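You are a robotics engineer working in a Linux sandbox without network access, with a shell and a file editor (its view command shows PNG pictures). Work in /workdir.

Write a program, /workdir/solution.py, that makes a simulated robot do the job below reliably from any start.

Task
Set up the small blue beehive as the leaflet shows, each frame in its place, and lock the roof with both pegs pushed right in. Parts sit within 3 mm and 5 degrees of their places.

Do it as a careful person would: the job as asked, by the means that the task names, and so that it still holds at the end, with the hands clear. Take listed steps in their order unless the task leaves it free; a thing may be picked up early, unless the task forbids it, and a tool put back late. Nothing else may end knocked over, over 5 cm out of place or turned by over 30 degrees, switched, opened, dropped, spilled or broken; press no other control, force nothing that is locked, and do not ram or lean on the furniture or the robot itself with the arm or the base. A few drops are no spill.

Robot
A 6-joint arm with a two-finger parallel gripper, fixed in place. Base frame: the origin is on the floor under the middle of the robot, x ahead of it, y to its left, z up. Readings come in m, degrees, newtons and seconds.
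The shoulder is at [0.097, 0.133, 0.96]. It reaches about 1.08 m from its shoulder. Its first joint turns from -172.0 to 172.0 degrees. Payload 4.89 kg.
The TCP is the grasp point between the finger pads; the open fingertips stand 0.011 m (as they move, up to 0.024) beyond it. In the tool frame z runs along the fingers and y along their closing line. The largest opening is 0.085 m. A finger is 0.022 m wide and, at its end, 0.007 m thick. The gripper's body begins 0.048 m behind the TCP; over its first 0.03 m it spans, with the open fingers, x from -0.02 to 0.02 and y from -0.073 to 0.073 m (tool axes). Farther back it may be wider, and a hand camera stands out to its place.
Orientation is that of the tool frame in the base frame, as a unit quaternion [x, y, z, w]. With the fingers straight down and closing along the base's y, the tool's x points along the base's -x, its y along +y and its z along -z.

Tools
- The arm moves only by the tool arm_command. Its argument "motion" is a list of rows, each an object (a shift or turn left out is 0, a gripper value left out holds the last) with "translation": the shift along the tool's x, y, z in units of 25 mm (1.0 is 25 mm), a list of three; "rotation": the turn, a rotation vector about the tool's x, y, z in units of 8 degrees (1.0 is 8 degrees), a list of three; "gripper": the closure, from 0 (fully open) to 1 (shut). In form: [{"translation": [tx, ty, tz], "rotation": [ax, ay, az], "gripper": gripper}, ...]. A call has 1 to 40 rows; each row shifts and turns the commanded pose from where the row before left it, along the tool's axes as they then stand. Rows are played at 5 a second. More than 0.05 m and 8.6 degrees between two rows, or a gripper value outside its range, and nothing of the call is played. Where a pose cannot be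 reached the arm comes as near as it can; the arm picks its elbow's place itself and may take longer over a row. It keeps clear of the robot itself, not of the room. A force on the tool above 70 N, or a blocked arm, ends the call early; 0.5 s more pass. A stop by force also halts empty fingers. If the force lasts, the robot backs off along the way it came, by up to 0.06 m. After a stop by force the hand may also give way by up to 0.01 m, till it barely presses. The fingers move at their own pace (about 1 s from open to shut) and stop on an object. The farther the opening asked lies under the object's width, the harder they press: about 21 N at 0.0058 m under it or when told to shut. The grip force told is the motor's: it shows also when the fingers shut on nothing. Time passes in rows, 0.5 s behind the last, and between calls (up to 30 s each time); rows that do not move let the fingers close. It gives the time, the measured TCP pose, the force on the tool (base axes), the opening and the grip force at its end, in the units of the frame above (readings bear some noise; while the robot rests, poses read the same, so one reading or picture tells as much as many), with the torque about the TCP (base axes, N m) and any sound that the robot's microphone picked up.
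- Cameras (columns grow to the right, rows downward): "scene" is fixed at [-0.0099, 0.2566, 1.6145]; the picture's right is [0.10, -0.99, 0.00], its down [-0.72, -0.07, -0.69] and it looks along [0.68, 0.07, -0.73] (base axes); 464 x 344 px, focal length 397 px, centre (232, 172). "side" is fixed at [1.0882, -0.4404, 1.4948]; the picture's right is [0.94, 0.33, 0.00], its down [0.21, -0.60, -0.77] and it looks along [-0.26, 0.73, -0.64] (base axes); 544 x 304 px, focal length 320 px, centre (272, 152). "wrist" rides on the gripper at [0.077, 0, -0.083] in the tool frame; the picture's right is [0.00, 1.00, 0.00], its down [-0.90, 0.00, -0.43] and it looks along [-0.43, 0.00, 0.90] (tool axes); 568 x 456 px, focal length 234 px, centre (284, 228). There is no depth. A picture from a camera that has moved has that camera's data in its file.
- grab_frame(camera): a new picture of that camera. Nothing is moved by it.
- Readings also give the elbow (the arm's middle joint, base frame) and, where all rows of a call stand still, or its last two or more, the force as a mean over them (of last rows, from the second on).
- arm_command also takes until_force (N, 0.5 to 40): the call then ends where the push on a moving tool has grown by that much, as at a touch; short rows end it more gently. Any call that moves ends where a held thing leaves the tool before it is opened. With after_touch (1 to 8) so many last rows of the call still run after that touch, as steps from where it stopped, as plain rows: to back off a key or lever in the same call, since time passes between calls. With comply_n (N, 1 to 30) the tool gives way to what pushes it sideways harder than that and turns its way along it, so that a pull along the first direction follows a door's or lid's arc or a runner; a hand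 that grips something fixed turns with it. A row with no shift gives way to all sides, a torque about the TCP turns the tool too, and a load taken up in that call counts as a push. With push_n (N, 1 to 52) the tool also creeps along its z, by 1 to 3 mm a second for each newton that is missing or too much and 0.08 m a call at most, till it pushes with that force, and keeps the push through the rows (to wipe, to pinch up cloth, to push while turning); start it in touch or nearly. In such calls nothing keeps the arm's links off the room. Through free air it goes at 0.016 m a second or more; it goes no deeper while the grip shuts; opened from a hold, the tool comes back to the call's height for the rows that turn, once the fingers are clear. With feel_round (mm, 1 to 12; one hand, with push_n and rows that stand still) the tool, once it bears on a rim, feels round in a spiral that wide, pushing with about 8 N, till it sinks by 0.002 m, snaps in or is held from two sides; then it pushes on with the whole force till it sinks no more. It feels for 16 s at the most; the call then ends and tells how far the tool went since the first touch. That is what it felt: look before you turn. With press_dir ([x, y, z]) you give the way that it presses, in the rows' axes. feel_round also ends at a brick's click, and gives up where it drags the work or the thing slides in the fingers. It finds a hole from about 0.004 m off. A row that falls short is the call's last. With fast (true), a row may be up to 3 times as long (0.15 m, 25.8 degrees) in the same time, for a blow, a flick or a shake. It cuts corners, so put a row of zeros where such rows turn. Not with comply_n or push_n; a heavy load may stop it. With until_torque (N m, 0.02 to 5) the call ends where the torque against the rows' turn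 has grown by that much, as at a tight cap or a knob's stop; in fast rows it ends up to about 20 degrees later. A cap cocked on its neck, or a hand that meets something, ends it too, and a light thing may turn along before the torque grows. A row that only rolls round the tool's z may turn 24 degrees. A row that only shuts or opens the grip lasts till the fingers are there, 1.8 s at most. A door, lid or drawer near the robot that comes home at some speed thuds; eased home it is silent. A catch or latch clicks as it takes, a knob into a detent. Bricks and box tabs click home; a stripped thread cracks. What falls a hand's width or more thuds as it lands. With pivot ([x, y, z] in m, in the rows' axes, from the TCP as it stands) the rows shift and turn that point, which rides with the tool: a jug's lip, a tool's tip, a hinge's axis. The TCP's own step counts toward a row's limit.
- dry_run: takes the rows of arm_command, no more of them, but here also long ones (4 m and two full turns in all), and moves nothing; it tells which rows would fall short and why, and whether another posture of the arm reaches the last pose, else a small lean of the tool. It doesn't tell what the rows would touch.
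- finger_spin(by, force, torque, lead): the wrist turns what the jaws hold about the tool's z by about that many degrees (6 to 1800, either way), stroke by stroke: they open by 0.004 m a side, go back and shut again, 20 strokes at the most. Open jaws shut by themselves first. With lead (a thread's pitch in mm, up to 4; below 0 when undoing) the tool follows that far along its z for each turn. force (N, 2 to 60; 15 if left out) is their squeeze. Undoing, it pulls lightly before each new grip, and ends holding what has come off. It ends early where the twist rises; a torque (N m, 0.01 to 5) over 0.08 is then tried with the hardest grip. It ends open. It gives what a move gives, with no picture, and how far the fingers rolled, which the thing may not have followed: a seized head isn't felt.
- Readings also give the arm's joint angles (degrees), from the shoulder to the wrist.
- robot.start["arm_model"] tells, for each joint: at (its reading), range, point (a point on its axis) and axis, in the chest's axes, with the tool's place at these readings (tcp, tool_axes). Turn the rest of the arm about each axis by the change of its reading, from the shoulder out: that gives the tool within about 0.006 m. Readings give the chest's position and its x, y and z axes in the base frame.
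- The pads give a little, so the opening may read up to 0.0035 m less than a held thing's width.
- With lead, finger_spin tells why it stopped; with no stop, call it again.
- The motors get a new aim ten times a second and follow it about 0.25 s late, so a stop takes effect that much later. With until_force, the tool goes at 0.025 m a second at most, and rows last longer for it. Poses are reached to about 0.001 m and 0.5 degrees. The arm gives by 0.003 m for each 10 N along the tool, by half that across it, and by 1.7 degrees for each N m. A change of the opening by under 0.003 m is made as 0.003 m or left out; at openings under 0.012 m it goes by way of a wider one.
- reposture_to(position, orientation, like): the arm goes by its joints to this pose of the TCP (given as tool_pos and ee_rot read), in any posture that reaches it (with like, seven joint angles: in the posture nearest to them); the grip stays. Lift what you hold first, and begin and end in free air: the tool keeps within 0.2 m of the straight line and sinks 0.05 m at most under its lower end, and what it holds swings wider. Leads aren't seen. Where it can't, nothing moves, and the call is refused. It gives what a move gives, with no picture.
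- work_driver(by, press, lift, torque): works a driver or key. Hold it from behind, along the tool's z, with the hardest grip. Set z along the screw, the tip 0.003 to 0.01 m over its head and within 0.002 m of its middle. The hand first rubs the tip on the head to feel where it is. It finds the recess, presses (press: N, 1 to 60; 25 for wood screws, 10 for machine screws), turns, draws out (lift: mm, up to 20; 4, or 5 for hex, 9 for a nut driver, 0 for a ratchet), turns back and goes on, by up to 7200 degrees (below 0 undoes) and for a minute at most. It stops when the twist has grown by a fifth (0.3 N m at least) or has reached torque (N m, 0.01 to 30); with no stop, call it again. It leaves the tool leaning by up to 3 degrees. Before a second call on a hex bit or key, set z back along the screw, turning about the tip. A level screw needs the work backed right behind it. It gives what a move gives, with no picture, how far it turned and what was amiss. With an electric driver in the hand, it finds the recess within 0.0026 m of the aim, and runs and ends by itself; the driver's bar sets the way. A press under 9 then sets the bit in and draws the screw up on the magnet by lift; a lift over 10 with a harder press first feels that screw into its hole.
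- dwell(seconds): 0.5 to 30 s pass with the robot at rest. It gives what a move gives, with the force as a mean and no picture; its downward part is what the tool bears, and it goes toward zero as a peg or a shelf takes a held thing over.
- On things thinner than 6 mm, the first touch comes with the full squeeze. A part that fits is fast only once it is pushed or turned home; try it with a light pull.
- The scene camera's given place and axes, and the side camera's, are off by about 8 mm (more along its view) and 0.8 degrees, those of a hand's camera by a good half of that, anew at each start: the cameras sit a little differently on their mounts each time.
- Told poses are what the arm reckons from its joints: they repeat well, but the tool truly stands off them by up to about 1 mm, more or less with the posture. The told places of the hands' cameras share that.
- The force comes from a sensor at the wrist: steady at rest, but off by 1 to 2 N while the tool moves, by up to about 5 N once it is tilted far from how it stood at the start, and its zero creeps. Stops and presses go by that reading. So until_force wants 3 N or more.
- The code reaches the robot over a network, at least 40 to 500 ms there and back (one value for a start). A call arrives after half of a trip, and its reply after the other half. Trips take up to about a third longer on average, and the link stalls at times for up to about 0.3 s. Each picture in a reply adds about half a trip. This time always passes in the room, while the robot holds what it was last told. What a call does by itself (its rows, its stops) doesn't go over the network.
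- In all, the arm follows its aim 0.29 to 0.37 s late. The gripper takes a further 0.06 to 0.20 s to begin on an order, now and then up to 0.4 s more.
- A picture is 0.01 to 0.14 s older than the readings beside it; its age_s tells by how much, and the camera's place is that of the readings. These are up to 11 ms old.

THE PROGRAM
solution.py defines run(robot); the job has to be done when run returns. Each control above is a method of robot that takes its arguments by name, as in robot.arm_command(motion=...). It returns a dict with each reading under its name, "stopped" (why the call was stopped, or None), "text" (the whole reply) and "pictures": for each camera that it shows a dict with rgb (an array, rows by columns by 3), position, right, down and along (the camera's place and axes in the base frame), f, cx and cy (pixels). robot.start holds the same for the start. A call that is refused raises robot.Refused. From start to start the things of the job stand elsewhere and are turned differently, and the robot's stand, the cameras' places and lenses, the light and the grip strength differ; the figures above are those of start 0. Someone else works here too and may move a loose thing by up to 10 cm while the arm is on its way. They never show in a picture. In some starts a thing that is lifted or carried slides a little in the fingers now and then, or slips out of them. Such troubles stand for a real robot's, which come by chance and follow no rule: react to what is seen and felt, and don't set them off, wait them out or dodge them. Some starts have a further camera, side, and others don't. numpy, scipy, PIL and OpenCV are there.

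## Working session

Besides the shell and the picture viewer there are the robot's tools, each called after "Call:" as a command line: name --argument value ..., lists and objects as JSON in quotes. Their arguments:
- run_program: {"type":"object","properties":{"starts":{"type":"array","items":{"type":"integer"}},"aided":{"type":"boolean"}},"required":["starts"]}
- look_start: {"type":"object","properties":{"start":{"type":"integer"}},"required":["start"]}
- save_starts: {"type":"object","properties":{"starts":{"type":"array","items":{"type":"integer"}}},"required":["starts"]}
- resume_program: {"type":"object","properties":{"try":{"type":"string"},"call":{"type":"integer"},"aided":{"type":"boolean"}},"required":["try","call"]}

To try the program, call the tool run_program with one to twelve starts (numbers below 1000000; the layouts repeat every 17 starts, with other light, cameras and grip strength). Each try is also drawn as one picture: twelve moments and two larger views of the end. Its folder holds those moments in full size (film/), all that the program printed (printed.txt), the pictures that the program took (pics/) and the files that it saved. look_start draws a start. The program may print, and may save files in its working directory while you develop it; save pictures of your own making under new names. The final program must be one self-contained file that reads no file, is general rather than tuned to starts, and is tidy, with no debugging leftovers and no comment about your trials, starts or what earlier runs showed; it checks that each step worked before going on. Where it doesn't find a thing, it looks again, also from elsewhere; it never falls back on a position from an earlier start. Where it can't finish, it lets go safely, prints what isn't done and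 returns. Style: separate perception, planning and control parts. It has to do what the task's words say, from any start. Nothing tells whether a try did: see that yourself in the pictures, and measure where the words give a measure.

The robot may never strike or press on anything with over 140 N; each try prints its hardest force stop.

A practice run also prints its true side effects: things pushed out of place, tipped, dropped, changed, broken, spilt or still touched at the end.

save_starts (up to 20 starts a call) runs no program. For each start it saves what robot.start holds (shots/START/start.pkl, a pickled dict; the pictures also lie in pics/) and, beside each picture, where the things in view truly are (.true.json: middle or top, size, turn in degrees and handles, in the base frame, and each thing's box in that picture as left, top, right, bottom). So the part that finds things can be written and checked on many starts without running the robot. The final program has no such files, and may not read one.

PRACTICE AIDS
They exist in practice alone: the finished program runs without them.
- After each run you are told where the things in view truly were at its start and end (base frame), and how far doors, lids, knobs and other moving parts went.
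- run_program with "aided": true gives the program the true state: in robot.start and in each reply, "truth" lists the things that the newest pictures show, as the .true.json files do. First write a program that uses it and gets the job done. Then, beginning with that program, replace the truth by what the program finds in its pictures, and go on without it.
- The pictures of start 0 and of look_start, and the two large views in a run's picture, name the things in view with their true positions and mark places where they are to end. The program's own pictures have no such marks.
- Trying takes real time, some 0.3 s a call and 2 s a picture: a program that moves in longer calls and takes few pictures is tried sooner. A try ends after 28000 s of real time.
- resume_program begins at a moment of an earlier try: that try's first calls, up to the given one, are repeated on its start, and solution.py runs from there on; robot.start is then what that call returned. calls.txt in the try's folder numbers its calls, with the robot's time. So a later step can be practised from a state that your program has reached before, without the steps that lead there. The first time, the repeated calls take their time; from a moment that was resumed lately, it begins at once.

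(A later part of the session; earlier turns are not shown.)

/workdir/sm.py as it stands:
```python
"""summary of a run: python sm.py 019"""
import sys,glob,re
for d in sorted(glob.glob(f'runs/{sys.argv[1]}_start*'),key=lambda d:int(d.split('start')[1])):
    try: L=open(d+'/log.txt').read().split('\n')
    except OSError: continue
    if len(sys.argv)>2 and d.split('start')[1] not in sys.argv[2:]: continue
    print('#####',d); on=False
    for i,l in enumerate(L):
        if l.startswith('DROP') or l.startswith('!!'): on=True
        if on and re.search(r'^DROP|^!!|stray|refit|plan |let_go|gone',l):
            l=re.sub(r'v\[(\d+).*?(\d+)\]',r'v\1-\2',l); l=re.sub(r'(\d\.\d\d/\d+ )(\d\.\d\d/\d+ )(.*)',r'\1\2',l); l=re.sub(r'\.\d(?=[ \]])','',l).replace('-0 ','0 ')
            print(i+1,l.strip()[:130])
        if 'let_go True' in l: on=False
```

```bash
cd /workdir && cat dbg.py | head -150; python sm.py 023 66 67 68 69 | cut -c1-260
```

```text
# ---- development wrapper (not part of the final program)
import pickle, time, traceback
LOG=[]; VIEWS=[]; TRUTH={}
def log(*a): LOG.append(' '.join(str(x) for x in a))
def s6(t):
    d=untwist(t); return '['+' '.join('%.1f'%x for x in np.r_[d[:3]*1000,np.degrees(d[3:])])+']'
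class Spy:
    def __init__(self,robot): self.r=robot; self.start=robot.start; self.Refused=robot.Refused; self.n=0; self.clock=0; self.last=None
    def __getattr__(self,name):
        def call(**k):
            r=getattr(self.r,name)(**k); self.n+=1; self.last=r; self.clock=r.get('clock',self.clock)
            if name=='arm_command' and (r.get('stopped') or 'sound' in r or 'heard' in r.get('text','')):
                log(f'   #{self.n} stopped={r.get("stopped")} F={np.round(r["force"],1)} M={np.round(r["moment"],2)} w={r["gripper_width"]}',{k:r[k] for k in r if 'sound' in k or 'heard' in k})
            return r
        return call
def wrap_method(cls,name,before=None,after=None):
    f=getattr(cls,name)
    def g(self,*a,**k):
        c=before(self,*a,**k) if before else None
        r=f(self,*a,**k)
        if after: after(self,c,r,*a,**k)
        return r
    setattr(cls,name,g)
LASTFIT=[]
_fit=fit
def fit(*a,**k):
    r=_fit(*a,**k)
    if isinstance(r,Fit): LASTFIT.append(r)
    return r
def fits_text():
    t=' '.join(f'{f.support:.2f}/{f.count}' for f in LASTFIT[:9]); LASTFIT.clear(); return t
def _look(self,c,v):
    v.number=len(VIEWS)
    things=[(t.kind,t.at) for t in JOB.scene.things]
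    VIEWS.append(dict(pic=self.robot.last['pictures']['wrist'],tool=v.tool,opening=v.opening,mount=self.mount,truth=self.robot.last.get('truth'),things=things,call=self.robot.n,tag=''))
wrap_method(Arm,'look',after=_look)
def _pre(self,thing,*a,**k): LASTFIT.clear(); return thing.at
def _vn(v): return [x.number for x in v] if isinstance(v,list) else v.number
for _n in ('track','track_held','track_placed','refit'):
    wrap_method(Scene,_n,_pre,lambda self,c,r,thing,v,*a,_n=_n: log(f'   {_n} {thing.kind} v{_vn(v)} {r if not isinstance(r,np.ndarray) else "firm" if r is a[0] else "SLID "+s6(inverse(a[0])@r)} d={s6(inverse(c)@thing.at)}',fits_text()))
wrap_method(Scene,'gone',_pre,lambda self,c,r,thing,v: log(f'   gone {thing.kind} v{v.number}',fits_text()) if r else None)
wrap_method(Scene,'add_parts',lambda self,*a: list(self.things),lambda self,c,r,*a: log('   found',[(t.kind,s6(inverse(self.bench)@t.at)) for t in self.things if t not in c],'missing',self.missing()))
wrap_method(Scene,'stray',after=lambda self,c,r,kind,v,m: log(f'   stray {kind} v{_vn(v)} near',(apply(inverse(self.bench),m)[:2]*1000).round(),r and f'{(apply(inverse(self.bench),r.middle)*1000).round()} tilt {np.degrees(np.arccos(min(1,r.at[2,2]))):.0f}'))
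wrap_method(Arm,'feel',after=lambda self,c,r,end,*a,**k: log(f'   #{self.robot.n} feel {r} left={s6(inverse(self.at)@end)} F={self.force.round(1)} M={self.moment.round(2)}') if not r or a[0]!=8 else None)
wrap_method(Arm,'follow',after=lambda self,c,r,legs,*a: log(f'   #{self.robot.n} follow {r} left={s6(inverse(self.at)@legs[-1].along(1))}') if not r or VERBOSE else None)
wrap_method(Arm,'trim',after=lambda self,c,r,end,axes,slack: log(f'   #{self.robot.n} trim n={self.robot.n-c[0]} from={c[1]} to={(axes@(end-self.at)[:3,3]*1000).round(2)}'),before=lambda self,end,axes,slack:(self.robot.n,(axes@(end-self.at)[:3,3]*1000).round(2)))
wrap_method(Arm,'shut',after=lambda self,c,r: log(f'   #{self.robot.n} shut {self.opening*1000:.1f}'))
wrap_method(Job,'carry_out',before=lambda self,step: log(f'== {step.name} #{self.mover.arm.robot.n} t={self.mover.arm.robot.clock:.0f}'))
wrap_method(Job,'lock',before=lambda self: log(f'== lock #{self.mover.arm.robot.n} t={self.mover.arm.robot.clock:.0f}'))
wrap_method(Handling,'plan',after=lambda self,c,r,part,step: log('   plan',r and f'{r[1].name} z{r[1].place[2,2]:.1f} cost {r[0].cost:.1f} w{r[0].grip.width*1000:.0f} open{r[0].opening*1000:.0f} at {s6(inverse(self.scene.bench)@part.at)}'))
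wrap_method(Fitter,'let_go',before=lambda self,step: self.mover.held,after=lambda self,c,r,step: log(f'   let_go {r is not None} off={s6(inverse(self.scene.parts(step.site)[0].at@step.place)@c.at)}'))
wrap_method(Fitter,'slide_in',after=lambda self,c,r,step,*n: log(f'   slide_in {step.kind} {n} FAILED') if not r else None)
wrap_method(Fitter,'push_home',after=lambda self,c,r,step: log(f'   push {r}'))
wrap_method(Fitter,'empty_hand',before=lambda self: log(f'   recover held={self.mover.held.kind} holds={self.mover.holds()} part',(apply(inverse(self.scene.bench),self.mover.held.middle)*1000).round()) if self.mover.held else None)
_print=print
import sys
def print(*a):
    log('!!',*a); _print(*a)
    e=sys.exc_info()[1]
    if e is not None and not isinstance(e,(Mishap,DeadEnd)): log(traceback.format_exc()); _print('EXC',traceback.format_exc()[-700:])
wrap_method(Handling,'blocker',after=lambda self,c,r,part,step: log('   blocker',r.kind) if r else None)
VERBOSE=False
def run(robot):
    global JOB
    JOB=Job(Spy(robot)); t=time.time()
    try: JOB.run()
    except Exception: print(traceback.format_exc()[-900:])
    _print('real %.0fs cpu %.0fs'%(time.time()-t,time.process_time()))
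    open('log.txt','w').write('\n'.join(LOG)+'\n')
    pickle.dump(dict(views=VIEWS,hive=JOB.scene.bench,mount=JOB.mover.arm.mount),open('views.pkl','wb'))
##### runs/023_start66
100 !! feeder in slot 5: the feeder slipped out
102 stray feeder v45-49 near [-274.   31.] [-274.   30.   54.] tilt 0
103 refit feeder v45-52 True d=[0 0 0 0 0 0] 0.90/1084 0.91/1094
105 plan feeder in slot 5 z1 cost 3 w22 open36 at [-274 29 96 0 0 0]
122 let_go True off=[0 0 0 0 0 -0]
215 !! roof on the hive: the roof does not sit right
220 plan left peg in z1 cost 2 w16 open30 at [88 -171 8 0 0 127]
240 let_go True off=[0 0 0 6 0 -0]
278 !! the hive is set up and locked
##### runs/023_start67
226 !! left peg in: the fingers met something at the peg
228 plan left peg in z1 cost 0 w16 open30 at [185 -202 8 0 0 10]
247 let_go True off=[0 -1 -1 6 0 -0]
300 !! the hive is set up and locked
##### runs/023_start68
51 !! honey frame in slot 4: the honey frame slipped out
53 stray honey frame v31-35 near [-322.   29.] [-322.   31.   55.] tilt 0
54 refit honey frame v31-38 True d=[0 0 0 0 0 0] 0.95/1568 0.94/1568
56 plan honey frame in slot 4 z1 cost 0 w22 open36 at [-322 30 97 0 0 0]
73 let_go True off=[0 0 0 0 0 0]
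85 !! wax frame in slot 2: the wax frame slipped out
87 stray wax frame v48-52 near [-81.  13.] [-141.   12.   42.] tilt 21
88 refit wax frame v48-55 True d=[0 0 0 0 0 -0] 0.87/1326 0.88/1326
90 plan wax frame in slot 2 z1 cost 0 w22 open36 at [-156 8 81 1 -21 10]
98 !! wax frame in slot 2: there is no way for the wax frame
105 let_go False off=[0 0 0 0 0 -0]
108 plan wax frame in slot 2 z1 cost 0 w22 open36 at [-366 29 97 0 0 -0]
125 let_go True off=[0 0 0 0 0 -0]
135 !! wax frame in slot 3: there is no way for the wax frame
143 let_go False off=[0 1 0 0 0 -0]
145 plan wax frame in slot 3 z1 cost 0 w22 open36 at [-58 -163 84 0 0 -45]
162 let_go True off=[0 0 0 0 0 0]
329 !! the hive is set up and locked
##### runs/023_start69
194 !! crown board on the hive: the crown board does not go in
203 let_go False off=[0 0 0 0 0 0]
206 plan crown board on the hive z1 cost 0 w20 open34 at [-368 -155 0 0 0 23]
249 let_go True off=[0 0 0 0 0 0]
396 !! the hive is set up and locked
```

```bash
cd /workdir && sed -n 195,220p runs/023_start66/log.txt | cut -c1-250; echo; sed -n 178,230p runs/023_start67/log.txt | cut -c1-250
```

```text
   #254 feel True left=[-0.4 1.1 -0.2 -0.1 -0.0 -0.3] F=[-1.5 -0.9  0.2] M=[ 0.15 -0.19  0.02]
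   track roof v[86] True d=[-0.3 -0.1 0.0 0.0 0.0 -0.0] 0.93/174
   #256 shut 16.0
   #257 feel True left=[-0.8 0.2 -0.3 0.0 -0.1 -0.0] F=[-1.  -0.8 -3.5] M=[ 0.13 -0.12  0.03]
   track_held roof v87 firm d=[-0.1 0.2 -0.2 0.0 0.1 0.1] 0.85/153 0.91/154 0.88/155 0.18/157
   track hive v[87] None d=[0.0 0.0 0.0 0.0 0.0 0.0] 0.00/0
   #265 trim n=4 from=[0.16 0.98] to=[ 0.44 -0.29]
   #266 stopped=stopped in row 28: the force on the tool changed by as much as was asked; the commanded pose now lies on the row's line, as far along as the tool got F=[-1.  -1.7 -2.4] M=[ 0.21 -0.12 -0.01] w=0.016 {}
   #266 feel False left=[7.9 -0.5 51.9 -0.1 0.1 -0.1] F=[-1.  -1.7 -2.4] M=[ 0.21 -0.12 -0.01]
   slide_in roof (0, 0, 0) FAILED
   track_held roof v88 firm d=[-0.5 0.0 0.2 0.0 0.2 0.0] 0.90/153 0.88/154 0.87/154 0.24/156
   track hive v[88] None d=[0.0 0.0 0.0 0.0 0.0 0.0] 0.00/0
   #270 trim n=1 from=[-0.9  -0.08] to=[-0.2  0.2]
   #272 stopped=stopped in row 19: the force on the tool changed by as much as was asked; the commanded pose now lies on the row's line, as far along as the tool got F=[-0.9 -0.4 -2.3] M=[ 0.12 -0.12  0.  ] w=0.016 {}
   #272 feel False left=[-1.1 -0.2 6.7 0.1 -0.1 -0.1] F=[-0.9 -0.4 -2.3] M=[ 0.12 -0.12  0.  ]
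   track hive v[89, 90] True d=[-0.5 0.1 -0.1 -0.0 0.0 0.0] 0.65/265 0.65/265 0.68/265 0.65/265
   track_placed roof v[89, 90] True d=[1.9 -1.2 0.6 -0.2 0.4 -0.0] 0.93/582
   track hive v[89, 90, 91, 92, 93] True d=[0.3 -0.2 -0.0 -0.0 -0.0 -0.0] 0.78/441
   track_placed roof v[89, 90, 91, 92, 93] True d=[0.1 0.2 0.3 0.0 -0.2 0.0] 0.90/1554 0.90/1554 0.90/1554 0.90/1554 0.90/1553
   refit roof v[94, 95, 96] True d=[-0.0 -0.1 -0.3 0.0 -0.0 0.0] 0.89/880 0.90/881
!! roof on the hive: the roof does not sit right
== roof on the hive #289 t=654
   track hive v[97, 98, 99] True d=[0.4 0.1 -0.0 0.0 -0.0 -0.1] 0.70/427 0.70/427 0.70/427 0.72/427
   track roof v[100] True d=[-0.2 -0.5 0.1 0.0 0.0 0.2] 0.86/346
== left peg in #297 t=671
   plan left peg in z1.0 cost 2.2 w16 open30 at [88.9 -171.3 8.1 -0.0 -0.0 127.7]

   track hive v[73, 74, 75] True d=[0.1 -0.1 -0.3 -0.0 0.0 -0.0] 0.78/765
   track roof v[76] True d=[-0.1 -0.1 0.0 -0.0 0.0 -0.0] 0.75/258
   plan roof on the hive z1.0 cost 5.3 w17 open31 at [310.7 37.6 0.6 0.2 -0.1 131.1]
   track roof v[77] True d=[-0.1 -0.2 -0.4 -0.0 0.0 0.1] 0.85/306
   #237 feel True left=[1.0 -0.5 -1.1 0.1 0.1 0.0] F=[ 0.7  0.5 -0.1] M=[-0.08  0.1   0.01]
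   track roof v[78] True d=[-0.1 -0.2 -0.5 -0.0 -0.0 0.0] 0.82/173
   #239 feel True left=[1.1 -0.5 -0.6 0.1 0.1 -0.1] F=[0.9 0.5 0. ] M=[-0.1   0.13  0.03]
   track roof v[79] True d=[0.0 -0.0 0.0 -0.0 0.0 0.0] 0.80/173
   #241 shut 17.1
   #242 feel True left=[1.0 -0.3 -0.3 -0.3 -0.1 -0.0] F=[ 0.5  0.2 -4. ] M=[-0.06  0.1  -0.01]
   track_held roof v80 SLID [1.2 -8.8 0.4 -4.6 0.0 -1.6] d=[1.2 -8.8 0.4 -4.6 0.0 -1.6] 0.27/157 0.89/161 0.70/159 0.91/159 0.42/155 0.52/167 0.21/156
   track hive v[80] None d=[0.0 0.0 0.0 0.0 0.0 0.0] 0.00/0
   track_held roof v81 firm d=[0.0 -0.0 0.0 -0.0 -0.0 0.0] 0.87/159 0.89/159 0.87/159 0.25/163
   track hive v[81] None d=[0.0 0.0 0.0 0.0 0.0 0.0] 0.00/0
   #249 trim n=0 from=[-0.08  0.48] to=[-0.08  0.48]
   #250 stopped=stopped in row 29: the force on the tool changed by as much as was asked; the commanded pose now lies on the row's line, as far along as the tool got F=[ 0.8  0.1 -2.4] M=[0.02 0.08 0.  ] w=0.0159 {}
   #250 feel False left=[18.3 2.3 49.8 0.1 0.2 0.1] F=[ 0.8  0.1 -2.4] M=[0.02 0.08 0.  ]
   slide_in roof (0, 0, 0) FAILED
   track_held roof v82 firm d=[-0.0 -0.1 0.0 -0.0 0.0 -0.0] 0.86/159 0.86/159 0.85/159 0.19/162
   track hive v[82] None d=[0.0 0.0 0.0 0.0 0.0 0.0] 0.00/0
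   #253 trim n=0 from=[0.17 0.32] to=[0.17 0.32]
   #254 stopped=stopped in row 29: the force on the tool changed by as much as was asked; the commanded pose now lies on the row's line, as far along as the tool got F=[ 0.7 -0.2 -2.4] M=[0.14 0.02 0.03] w=0.0159 {}
   #254 feel False left=[18.3 1.9 48.9 0.3 0.2 0.2] F=[ 0.7 -0.2 -2.4] M=[0.14 0.02 0.03]
   slide_in roof (0, 0, 0) FAILED
   track_held roof v83 firm d=[0.0 -0.1 0.0 -0.0 0.0 -0.0] 0.87/159 0.87/159 0.86/160 0.22/163
   track hive v[83] None d=[0.0 0.0 0.0 0.0 0.0 0.0] 0.00/0
   #258 trim n=1 from=[0.57 0.81] to=[ 0.07 -0.11]
   #259 stopped=stopped in row 29: the force on the tool changed by as much as was asked; the commanded pose now lies on the row's line, as far along as the tool got F=[ 1.2  0.2 -2. ] M=[-0.01 -0.03  0.  ] w=0.0159 {}
   #259 feel False left=[18.8 1.5 48.5 0.3 0.5 0.2] F=[ 1.2  0.2 -2. ] M=[-0.01 -0.03  0.  ]
   slide_in roof (1, 0, 0) FAILED
   track_held roof v84 firm d=[0.2 -0.3 0.0 -0.1 -0.1 -0.0] 0.84/159 0.84/159 0.72/157 0.88/160 0.84/159 0.84/159 0.84/159 0.84/159 0.87/159
   track hive v[84] None d=[0.0 0.0 0.0 0.0 0.0 0.0] 0.00/0
   #262 trim n=0 from=[0.14 0.43] to=[0.14 0.43]
   #264 stopped=stopped in row 21: the force on the tool changed by as much as was asked; the commanded pose now lies on the row's line, as far along as the tool got F=[ 0.4  0.1 -2.2] M=[-0.04 -0.03 -0.02] w=0.0159 {}
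   #264 feel False left=[2.3 1.9 5.0 0.4 0.1 0.1] F=[ 0.4  0.1 -2.2] M=[-0.04 -0.03 -0.02]
   track hive v[85, 86] True d=[0.0 0.7 0.0 -0.0 -0.0 0.0] 0.94/234
   track_placed roof v[85, 86] True d=[0.2 -2.5 0.6 0.1 -0.0 -0.1] 0.96/568
   track hive v[85, 86, 87, 88, 89] True d=[0.0 -0.2 0.0 -0.0 0.0 -0.1] 0.88/432
   track_placed roof v[85, 86, 87, 88, 89] True d=[-0.1 0.2 0.1 0.0 0.0 0.1] 0.92/1528
   let_go True off=[0.0 -2.3 0.7 0.1 0.0 -0.0]
== left peg in #275 t=586
   plan peg on the board z1.0 cost 0.7 w16 open30 at [54.8 -157.9 7.8 -0.0 -0.0 -155.2]
   track peg v[90] True d=[0.1 0.1 -0.1 0.0 0.0 0.8] 0.94/116
   #280 stopped=stopped in row 8: the force on the tool changed by as much as was asked; the commanded pose now lies on the row's line, as far along as the tool got F=[ 0.6 -0.8  1.6] M=[ 0.14  0.04 -0.04] w=0.0303 {}
   #280 feel False left=[1.5 0.6 47.9 0.2 1.1 0.3] F=[ 0.6 -0.8  1.6] M=[ 0.14  0.04 -0.04]
   #281 stopped=stopped in row 3: the force on the tool changed by as much as was asked; the commanded pose now lies on the row's line, as far along as the tool got F=[-0.2 -1.   2.2] M=[ 0.19 -0.04 -0.01] w=0.0303 {}
   #281 feel False left=[1.4 0.6 47.8 0.2 0.9 0.3] F=[-0.2 -1.   2.2] M=[ 0.19 -0.04 -0.01]
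   refit peg v[91, 92, 93] True d=[-0.1 0.2 -0.0 0.0 0.0 0.0] 0.83/392 0.87/392 0.46/347 0.88/392 0.46/350 0.89/392 0.88/392 0.89/392 0.46/350
!! left peg in: the fingers met something at the peg
== left peg in #288 t=622
   plan left peg in z1.0 cost 0.1 w16 open30 at [185.7 -202.6 8.0 0.0 -0.0 10.1]
   track peg v[94] True d=[0.3 0.5 -0.1 -0.0 0.0 -0.4] 0.89/91
   #293 feel True left=[-0.3 0.6 -0.8 -0.2 -0.3 0.1] F=[0.3 0.8 0. ] M=[-0.13  0.05 -0.02]
```

```bash
cd /workdir && sed -n 84,146p runs/023_start68/log.txt | cut -c1-250; echo; sed -n 128,250p runs/023_start69/log.txt | cut -c1-220
```

```text
   #130 follow False left=[13.0 -45.8 13.9 -0.2 -0.1 0.3]
!! wax frame in slot 2: the wax frame slipped out
   recover held=wax frame holds=False part [-81.  13. 186.]
   stray wax frame v[48, 49, 50, 51, 52] near [-81.  13.] [-141.   12.   42.] tilt 21
   refit wax frame v[48, 49, 50, 51, 52, 53, 54, 55] True d=[0.4 -0.2 0.4 -0.1 -0.0 -0.2] 0.87/1326 0.88/1326 0.46/1236 0.46/1236 0.88/1326 0.88/1326
== wax frame in slot 2 #148 t=371
   plan wax frame in slot 2 z1.0 cost 0.7 w22 open36 at [-156.1 8.8 81.9 1.9 -21.3 10.8]
   track wax frame v[56] True d=[0.3 0.1 0.2 -0.0 0.0 -0.0] 0.97/105
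   #153 feel True left=[-0.0 1.2 -1.0 -0.3 -0.1 -0.0] F=[-0.5  0.2  0.3] M=[ 0.   -0.03  0.03]
   track wax frame v[57] True d=[0.1 -0.1 0.3 0.0 0.0 0.0] 0.91/106
   #155 feel True left=[0.6 0.6 -0.8 -0.3 -0.1 -0.0] F=[0.1 0.2 0.4] M=[0.   0.05 0.03]
   track wax frame v[58] True d=[0.1 -0.1 0.1 -0.0 0.0 -0.1] 0.82/106
   #157 shut 21.9
   #158 feel True left=[-0.0 0.5 -0.1 -0.2 -0.3 0.0] F=[0.1 0.2 0.6] M=[ 0.04  0.07 -0.01]
!! wax frame in slot 2: there is no way for the wax frame
   recover held=wax frame holds=True part [-141.   16.   58.]
   track_held wax frame v59 firm d=[0.1 -0.2 -0.2 -0.2 0.0 -0.0] 0.90/87 0.90/87 0.90/87 0.84/88
   #162 trim n=0 from=[0.3 0.4] to=[0.3 0.4]
   #163 stopped=stopped in row 19: the force on the tool changed by as much as was asked; the commanded pose now lies on the row's line, as far along as the tool got F=[-0.2 -0.4  1.3] M=[0.07 0.04 0.07] w=0.0219 {}
   #163 feel False left=[0.5 3.0 5.3 -0.2 -0.1 0.0] F=[-0.2 -0.4  1.3] M=[0.07 0.04 0.07]
   track wax frame v[60] True d=[-0.3 0.4 -0.0 -0.0 -0.0 -0.0] 0.94/105
   let_go False off=[-0.3 0.4 -0.0 -0.0 -0.0 -0.0]
== wax frame in slot 2 #166 t=423
   track hive v[61, 62, 63] True d=[-0.2 -0.1 0.0 0.0 0.0 -0.0] 0.88/1936
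   plan wax frame in slot 2 z1.0 cost 0.6 w22 open36 at [-366.2 29.2 97.8 0.0 0.0 -0.1]
   track wax frame v[64] True d=[-0.5 0.2 -0.1 -0.0 -0.0 0.1] 0.95/109
   #177 feel True left=[-0.2 1.5 -0.1 -0.2 0.0 0.1] F=[0.4 0.9 0.3] M=[-0.09  0.04  0.02]
   track wax frame v[65] True d=[0.0 -0.1 -0.4 -0.0 0.0 -0.0] 0.85/102
   #179 feel True left=[0.2 0.7 -0.4 -0.2 0.0 0.1] F=[1.2 0.2 0.4] M=[0.   0.18 0.03]
   track wax frame v[66] True d=[0.1 0.3 -0.4 -0.0 0.0 0.0] 0.93/102
   #181 shut 21.9
   #182 feel True left=[-0.4 0.6 -0.1 0.0 0.0 0.0] F=[ 0.4  1.1 -0.9] M=[-0.14  0.06 -0.02]
   track_held wax frame v67 firm d=[0.2 -0.4 -0.1 -0.2 -0.0 -0.0] 0.87/87 0.92/87 0.92/87 0.90/87
   track hive v[67] True d=[0.2 -0.1 -0.3 -0.0 -0.0 0.1] 0.93/559
   track_held wax frame v68 firm d=[-0.1 0.0 0.0 0.0 0.0 -0.0] 0.92/87 0.92/87 0.82/87 0.82/87
   track hive v[68] True d=[-0.2 -0.3 0.0 0.0 0.0 -0.1] 0.91/447
   #191 trim n=4 from=[0.19 0.53] to=[-0.02 -0.25]
   #192 feel True left=[0.6 0.4 0.5 -0.2 -0.2 0.1] F=[ 0.1 -0.2 -0.3] M=[0.06 0.01 0.02]
   #192 trim n=0 from=[-0.17] to=[-0.17]
   track hive v[69] True d=[-0.1 0.1 0.0 0.0 0.0 0.0] 0.93/534
   track_placed wax frame v[69] True d=[-0.2 -0.4 0.1 0.2 -0.1 -0.2] 1.00/98
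   let_go True off=[-0.2 -0.4 0.1 0.2 -0.1 -0.2]
== wax frame in slot 3 #195 t=486
   plan wax frame in slot 3 z1.0 cost 1.0 w22 open36 at [-156.1 9.0 82.5 1.8 -21.3 10.7]
   track wax frame v[70] True d=[0.1 -0.5 0.1 -0.0 -0.0 -0.1] 0.80/131
   #200 feel True left=[0.4 1.2 0.1 -0.0 0.3 0.1] F=[0.3 0.  1.3] M=[0.01 0.14 0.02]
   track wax frame v[71] True d=[-0.4 0.4 0.1 0.0 -0.0 0.1] 0.79/135
   #202 feel True left=[0.4 0.2 -0.2 -0.0 0.3 0.0] F=[ 0.1 -0.3  0.8] M=[0.04 0.1  0.05]
   track wax frame v[72] True d=[0.3 -0.2 -0.3 -0.0 -0.0 0.0] 0.75/135
   #204 shut 21.9
   #205 feel True left=[-0.1 0.4 -0.4 0.0 0.0 0.0] F=[-0.4 -0.3 -0.1] M=[0.06 0.01 0.01]
!! wax frame in slot 3: there is no way for the wax frame
   recover held=wax frame holds=True part [-141.   16.   57.]
   track_held wax frame v73 SLID [0.2 0.4 -5.7 -2.5 0.5 0.0] d=[0.2 0.4 -5.7 -2.5 0.5 0.0] 0.47/116 0.83/119 0.71/117 0.85/118
   track_held wax frame v74 firm d=[0.0 0.1 -0.1 -0.1 0.0 -0.0] 0.84/118 0.87/119 0.90/119 0.67/119
   #211 trim n=0 from=[-0.09  0.16] to=[-0.09  0.16]
   #212 stopped=stopped in row 19: the force on the tool changed by as much as was asked; the commanded pose now lies on the row's line, as far along as the tool got F=[0.3 0.  0.1] M=[0.02 0.07 0.03] w=0.0216 {}
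   #212 feel False left=[3.1 0.3 6.8 0.1 0.2 0.1] F=[0.3 0.  0.1] M=[0.02 0.07 0.03]
   track wax frame v[75] True d=[0.1 1.7 0.2 -0.0 -0.0 -0.0] 0.96/139
   let_go False off=[0.1 1.7 0.2 -0.0 -0.0 -0.0]
== wax frame in slot 3 #215 t=533
   plan wax frame in slot 3 z1.0 cost 0.6 w22 open36 at [-58.3 -163.8 84.6 -0.0 -0.1 -45.0]
   track wax frame v[76] True d=[-0.0 0.1 0.0 -0.0 0.0 -0.0] 0.96/109

   #176 feel True left=[1.0 -0.3 -1.2 -0.3 0.1 -0.3] F=[0.  0.5 0.1] M=[-0.07  0.01  0.  ]
   track crown board v[60] True d=[-0.2 -0.3 -0.1 0.0 -0.0 0.1] 0.85/302
   #178 shut 20.0
   #179 feel True left=[0.5 -0.2 -0.6 0.0 0.0 0.0] F=[-0.6  0.4 -1.5] M=[-0.06 -0.1  -0.01]
   track_held crown board v61 firm d=[0.3 0.3 0.2 0.2 -0.1 -0.1] 0.69/299 0.68/298 0.43/298 0.38/299 0.67/298 0.78/300 0.78/300 0.78/303 0.88/303
   track hive v[61] True d=[-0.2 -0.5 -0.3 -0.0 -0.0 0.1] 0.94/252
   track_held crown board v62 firm d=[0.1 -0.7 0.1 -0.0 -0.0 0.3] 0.81/300 0.81/300 0.43/298 0.43/296
   track hive v[62] True d=[0.5 -0.1 -0.1 -0.0 0.0 -0.2] 0.78/240
   #184 trim n=0 from=[-0.54 -0.05] to=[-0.54 -0.05]
   #185 stopped=stopped in row 11: the force on the tool changed by as much as was asked; the commanded pose now lies on the row's line, as far along as the tool got F=[-0.3  0.7  0.9] M=[-0.09 -0.04  0.  ] w=0.02 {}
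   #185 feel False left=[-0.1 0.0 8.9 -0.2 0.1 -0.2] F=[-0.3  0.7  0.9] M=[-0.09 -0.04  0.  ]
   slide_in crown board (0, 0, 0) FAILED
   track_held crown board v63 SLID [0.5 0.5 0.2 2.6 -0.3 0.2] d=[0.2 0.9 -0.1 2.4 -0.2 0.0] 0.50/300 0.83/296 0.46/298 0.42/299
   track hive v[63] True d=[0.1 0.0 -0.2 -0.0 0.0 0.0] 0.78/236
   #188 trim n=0 from=[-0.37  0.1 ] to=[-0.37  0.1 ]
   #189 stopped=stopped in row 9: the force on the tool changed by as much as was asked; the commanded pose now lies on the row's line, as far along as the tool got F=[-0.5  0.6  0.2] M=[-0.14 -0.12  0.01] w=0.02 {}
   #189 feel False left=[-0.2 0.4 11.5 -0.4 0.3 -0.3] F=[-0.5  0.6  0.2] M=[-0.14 -0.12  0.01]
   slide_in crown board (0, 0, 0) FAILED
   track_held crown board v64 firm d=[0.2 0.1 -0.1 0.1 -0.0 0.0] 0.81/295 0.81/294 0.46/296 0.38/294
   track hive v[64] True d=[-0.0 -0.2 -0.1 0.0 0.0 -0.0] 0.96/176
   #192 trim n=0 from=[ 0.36 -0.07] to=[ 0.36 -0.07]
   #193 stopped=stopped in row 10: the force on the tool changed by as much as was asked; the commanded pose now lies on the row's line, as far along as the tool got F=[-0.5  0.5  0.4] M=[-0.08 -0.1   0.02] w=0.02 {}
   #193 feel False left=[0.1 0.2 9.4 -0.3 0.3 -0.2] F=[-0.5  0.5  0.4] M=[-0.08 -0.1   0.02]
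   slide_in crown board (1, 0, 0) FAILED
   track_held crown board v65 SLID [0.2 0.8 -0.0 2.2 0.0 0.0] d=[0.0 0.8 0.0 2.1 0.0 0.0] 0.60/296 0.87/294 0.87/295 0.28/292
   track hive v[65] True d=[-0.1 0.2 -0.1 -0.0 -0.0 0.1] 0.97/177
   #198 trim n=2 from=[ 0.25 -0.59] to=[ 0.39 -0.17]
   #199 stopped=stopped in row 10: the force on the tool changed by as much as was asked; the commanded pose now lies on the row's line, as far along as the tool got F=[-0.6  0.1  0.4] M=[ 0.02 -0.14  0.01] w=0.02 {}
   #199 feel False left=[-0.7 -0.4 10.3 -0.2 0.5 -0.3] F=[-0.6  0.1  0.4] M=[ 0.02 -0.14  0.01]
   slide_in crown board (-1, 0, 0) FAILED
   track_held crown board v66 firm d=[0.1 0.4 -0.1 0.7 -0.0 0.0] 0.77/293 0.82/294 0.82/294 0.37/295 0.82/294 0.82/294 0.82/294 0.89/297 0.89/297
   track hive v[66] True d=[-0.4 0.2 -0.0 0.0 0.0 0.4] 0.77/175
   #202 trim n=0 from=[-0.3  -0.15] to=[-0.3  -0.15]
   #203 stopped=stopped in row 9: the force on the tool changed by as much as was asked; the commanded pose now lies on the row's line, as far along as the tool got F=[-1.   0.1  0.7] M=[-0.03 -0.13  0.01] w=0.02 {}
   #203 feel False left=[-1.1 0.3 11.4 -0.3 0.1 0.0] F=[-1.   0.1  0.7] M=[-0.03 -0.13  0.01]
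   slide_in crown board (0, 1, 0) FAILED
   track_held crown board v67 firm d=[0.0 -0.0 -0.0 0.0 0.0 0.0] 0.78/293 0.81/294 0.81/294 0.38/296 0.81/294 0.81/294 0.82/294 0.89/298 0.89/298
   track hive v[67] True d=[-0.3 0.2 0.1 -0.0 -0.0 0.1] 0.85/175
   #206 trim n=0 from=[-0.26 -0.1 ] to=[-0.26 -0.1 ]
   #207 stopped=stopped in row 9: the force on the tool changed by as much as was asked; the commanded pose now lies on the row's line, as far along as the tool got F=[-0.9  0.   0.2] M=[-0.05 -0.15 -0.01] w=0.02 {}
   #207 feel False left=[-1.1 -0.1 10.1 -0.2 0.6 -0.0] F=[-0.9  0.   0.2] M=[-0.05 -0.15 -0.01]
   slide_in crown board (0, -1, 0) FAILED
   track_held crown board v68 firm d=[-0.0 0.0 -0.0 0.0 -0.0 -0.0] 0.78/293 0.79/294 0.80/294 0.38/296 0.80/294 0.80/294 0.80/294 0.88/297 0.88/297
   track hive v[68] True d=[-0.3 0.2 0.1 0.0 0.0 0.0] 0.90/175
   #210 trim n=0 from=[ 0.24 -0.19] to=[ 0.24 -0.19]
   #211 stopped=stopped in row 9: the force on the tool changed by as much as was asked; the commanded pose now lies on the row's line, as far along as the tool got F=[-0.8 -0.2  0.6] M=[ 0.03 -0.13  0.  ] w=0.02 {}
   #211 feel False left=[-1.0 -0.2 11.6 -0.3 -0.1 0.2] F=[-0.8 -0.2  0.6] M=[ 0.03 -0.13  0.  ]
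   slide_in crown board (0, 0, 1) FAILED
   track_held crown board v69 firm d=[0.0 0.0 0.0 0.0 -0.0 0.0] 0.78/293 0.80/294 0.80/294 0.35/296 0.81/294 0.81/294 0.80/294 0.87/297 0.87/297
   track hive v[69] True d=[0.1 -0.1 0.0 -0.0 -0.0 0.0] 0.88/175
   #217 trim n=3 from=[-0.49 -0.46] to=[-0.35 -0.32]
   #218 stopped=stopped in row 9: the force on the tool changed by as much as was asked; the commanded pose now lies on the row's line, as far along as the tool got F=[-0.5 -0.2  0. ] M=[-0.04 -0.12  0.  ] w=0.02 {}
   #218 feel False left=[-1.3 -0.1 11.1 -0.2 0.2 -0.3] F=[-0.5 -0.2  0. ] M=[-0.04 -0.12  0.  ]
   slide_in crown board (0, 0, -1) FAILED
   track_held crown board v70 firm d=[0.0 0.0 0.0 0.0 -0.0 0.0] 0.81/293 0.82/294 0.83/294 0.36/296
   track hive v[70] True d=[0.3 -0.2 0.0 -0.0 0.0 -0.0] 0.87/175
   #221 trim n=0 from=[-0.48 -0.2 ] to=[-0.48 -0.2 ]
   #222 stopped=stopped in row 11: the force on the tool changed by as much as was asked; the commanded pose now lies on the row's line, as far along as the tool got F=[-0.4  0.1  0.5] M=[-0.04 -0.11  0.02] w=0.02 {}
   #222 feel False left=[-1.2 -0.5 9.4 -0.0 -0.1 0.0] F=[-0.4  0.1  0.5] M=[-0.04 -0.11  0.02]
   slide_in crown board (2, 0, 0) FAILED
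   track_held crown board v71 firm d=[0.1 -0.8 -0.1 -1.5 -0.0 -0.0] 0.83/294 0.85/294 0.85/294 0.45/298
   track hive v[71] None d=[0.0 0.0 0.0 0.0 0.0 0.0] 0.96/118
   #226 trim n=1 from=[-0.73 -0.19] to=[0.04 0.45]
   #227 stopped=stopped in row 10: the force on the tool changed by as much as was asked; the commanded pose now lies on the row's line, as far along as the tool got F=[-0.7 -0.5  0.3] M=[ 0.02 -0.15 -0.01] w=0.02 {}
   #227 feel False left=[-1.2 0.4 9.9 -0.2 -0.1 -0.1] F=[-0.7 -0.5  0.3] M=[ 0.02 -0.15 -0.01]
   slide_in crown board (-2, 0, 0) FAILED
!! crown board on the hive: the crown board does not go in
   recover held=crown board holds=True part [ -0.  -1. 138.]
   #229 feel True left=[-0.6 0.5 0.4 0.2 -0.3 -0.3] F=[-0.4  0.  -1.8] M=[-0.03 -0.06 -0.02]
   #230 feel True left=[-0.7 -0.7 -0.2 -0.0 -0.3 -0.3] F=[-0.2  0.1 -1.8] M=[-0.04 -0.04 -0.02]
   track_held crown board v72 firm d=[-0.1 0.7 -0.1 1.4 0.0 -0.0] 0.80/293 0.82/294 0.83/294 0.41/295 0.82/294 0.83/294 0.83/294 0.84/295 0.84/295
   #238 trim n=4 from=[ 0.29 -0.69] to=[-0.67 -0.41]
   #239 stopped=stopped in row 19: the force on the tool changed by as much as was asked; the commanded pose now lies on the row's line, as far along as the tool got F=[-0.9  0.1 -0.1] M=[-0.01 -0.19  0.03] w=0.02 {}
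   #239 feel False left=[-1.3 -0.5 5.9 -0.1 -0.2 0.1] F=[-0.9  0.1 -0.1] M=[-0.01 -0.19  0.03]
   track crown board v[73] True d=[-0.3 -0.6 0.3 0.0 -0.0 0.0] 0.95/344
   let_go False off=[-0.3 -0.6 0.3 0.0 -0.0 0.0]
== crown board on the hive #242 t=509
   track hive v[74, 75, 76] True d=[0.5 0.3 0.2 0.1 0.0 -0.5] 0.84/1813
   plan crown board on the hive z1.0 cost 0.5 w20 open34 at [-368.4 -155.4 -0.1 0.1 -0.1 23.3]
   track crown board v[77] True d=[-0.1 -0.8 -0.1 0.0 -0.0 -0.0] 0.85/351
   #253 feel True left=[-0.0 0.0 1.0 -0.2 -0.3 -0.3] F=[ 1.  -0.5 -0.3] M=[0.08 0.14 0.04]
   track crown board v[78] True d=[0.5 -0.7 0.1 0.0 -0.0 0.0] 0.73/301
   #255 feel True left=[0.1 0.1 1.0 -0.2 -0.3 -0.3] F=[ 0.8 -0.3 -0.5] M=[0.06 0.12 0.04]
   track crown board v[79] True d=[-0.5 -0.3 -0.1 0.0 -0.0 0.0] 0.74/300
   #257 shut 20.0
   #258 feel True left=[-0.4 0.2 0.1 0.0 0.0 0.0] F=[ 0.9 -0.4 -2.4] M=[0.08 0.1  0.02]
   track_held crown board v80 firm d=[0.4 -0.1 0.2 0.2 -0.2 0.2] 0.74/293 0.73/294 0.36/299 0.14/309 0.74/294 0.62/297 0.74/294 0.81/294 0.84/295
   track hive v[80] True d=[-0.2 -0.4 -0.3 -0.1 -0.0 0.0] 0.91/447
   track_held crown board v81 firm d=[-0.0 -0.0 0.0 0.1 -0.0 0.1] 0.79/294 0.78/294 0.40/298 0.19/300 0.78/294 0.78/294 0.64/297 0.81/294 0.66/295
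   track hive v[81] True d=[0.3 -0.2 -0.2 0.0 -0.0 -0.0] 0.97/375
   #263 trim n=0 from=[0.19 0.48] to=[0.19 0.48]
   #264 stopped=stopped in row 9: the force on the tool changed by as much as was asked; the commanded pose now lies on the row's line, as far along as the tool got F=[0.3 0.  0. ] M=[0.01 0.04 0.03] w=0.02 {}
   #264 feel False left=[2.3 0.5 12.4 -0.4 0.1 0.2] F=[0.3 0.  0. ] M=[0.01 0.04 0.03]
   slide_in crown board (0, 0, 0) FAILED
   track_held crown board v82 firm d=[0.1 0.0 -0.1 0.1 -0.0 0.0] 0.74/295 0.79/294 0.40/298 0.20/301 0.79/294 0.79/294 0.63/298 0.79/295 0.79/295
   track hive v[82] True d=[-0.0 0.2 0.2 -0.0 0.0 0.0] 0.95/374
   #271 trim n=4 from=[0.06 0.58] to=[-0.01  0.65]
   #272 stopped=stopped in row 9: the force on the tool changed by as much as was asked; the commanded pose now lies on the row's line, as far along as the tool got F=[ 0.4 -0.5 -0.1] M=[ 0.05 -0.05  0.03] w=0.02 {}
   #272 feel False left=[1.7 0.3 11.5 -0.1 -0.1 0.3] F=[ 0.4 -0.5 -0.1] M=[ 0.05 -0.05  0.03]
   slide_in crown board (0, 0, 0) FAILED
   track_held crown board v83 firm d=[0.1 0.1 -0.0 0.2 -0.0 0.0] 0.72/297 0.78/296 0.41/297 0.23/301 0.78/296 0.78/296 0.64/298 0.79/295 0.79/295
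   track hive v[83] True d=[0.1 -0.1 0.2 -0.0 0.0 -0.0] 0.96/374
   #278 trim n=3 from=[0.68 0.09] to=[-0.31  0.24]
   #279 stopped=stopped in row 8: the force on the tool changed by as much as was asked; the commanded pose now lies on the row's line, as far along as the tool got F=[0.4 0.1 0. ] M=[-0.02 -0.03  0.02] w=0.02 {}
   #279 feel False left=[2.1 0.1 11.7 -0.2 0.0 0.3] F=[0.4 0.1 0. ] M=[-0.02 -0.03  0.02]
   slide_in crown board (1, 0, 0) FAILED
   track_held crown board v84 SLID [0.9 2.0 0.1 0.7 -0.1 0.2] d=[0.4 2.0 -0.1 0.1 0.1 -0.0] 0.73/297 0.78/296 0.41/298 0.21/301 0.78/296 0.78/296 0.62/298 0.78/296 0.86/295
   track hive v[84] True d=[-0.0 -0.0 -0.0 0.0 -0.0 0.0] 0.97/436
   track_held crown board v85 firm d=[0.0 0.1 -0.0 0.0 0.0 0.1] 0.87/295 0.87/295 0.82/297 0.31/305
   track hive v[85] True d=[-0.2 -0.1 -0.2 0.0 0.0 -0.0] 0.95/376
   #284 trim n=0 from=[ 0.16 -0.23] to=[ 0.16 -0.23]
   #285 stopped=stopped in row 11: the force on the tool changed by as much as was asked; the commanded pose now lies on the row's line, as far along as the tool got F=[ 0.5 -0.3  0. ] M=[0.07 0.06 0.  ] w=0.02 {}
   #285 feel False left=[1.9 -0.2 9.4 -0.0 0.3 0.3] F=[ 0.5 -0.3  0. ] M=[0.07 0.06 0.  ]
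   slide_in crown board (-1, 0, 0) FAILED
   track_held crown board v86 SLID [0.2 0.8 -0.1 2.1 -0.1 0.0] d=[0.2 0.7 -0.0 2.1 -0.1 -0.0] 0.64/296 0.86/303 0.79/299 0.32/310
   track hive v[86] True d=[0.1 -0.1 -0.0 -0.0 0.0 -0.0] 0.95/375
   #289 trim n=1 from=[0.59 0.11] to=[-0.05 -0.1 ]
   #290 stopped=stopped in row 12: the force on the tool changed by as much as was asked; the commanded pose now lies on the row's line, as far along as the tool got F=[ 0.1 -0.4  0.1] M=[0.08 0.07 0.01] w=0.02 {}
   #290 feel False left=[1.1 0.1 6.6 0.0 -0.1 0.2] F=[ 0.1 -0.4  0.1] M=[0.08 0.07 0.01]
   track hive v[87] True d=[-0.2 0.3 0.1 0.0 -0.0 -0.0] 0.79/363
   track_placed crown board v[87] True d=[-0.7 -0.0 0.6 0.1 0.2 0.3] 0.86/350 0.85/350 0.85/350 0.85/350 0.40/343
   let_go True off=[-0.7 -0.0 0.6 0.1 0.2 0.3]
== cork in the round hole #293 t=606
```

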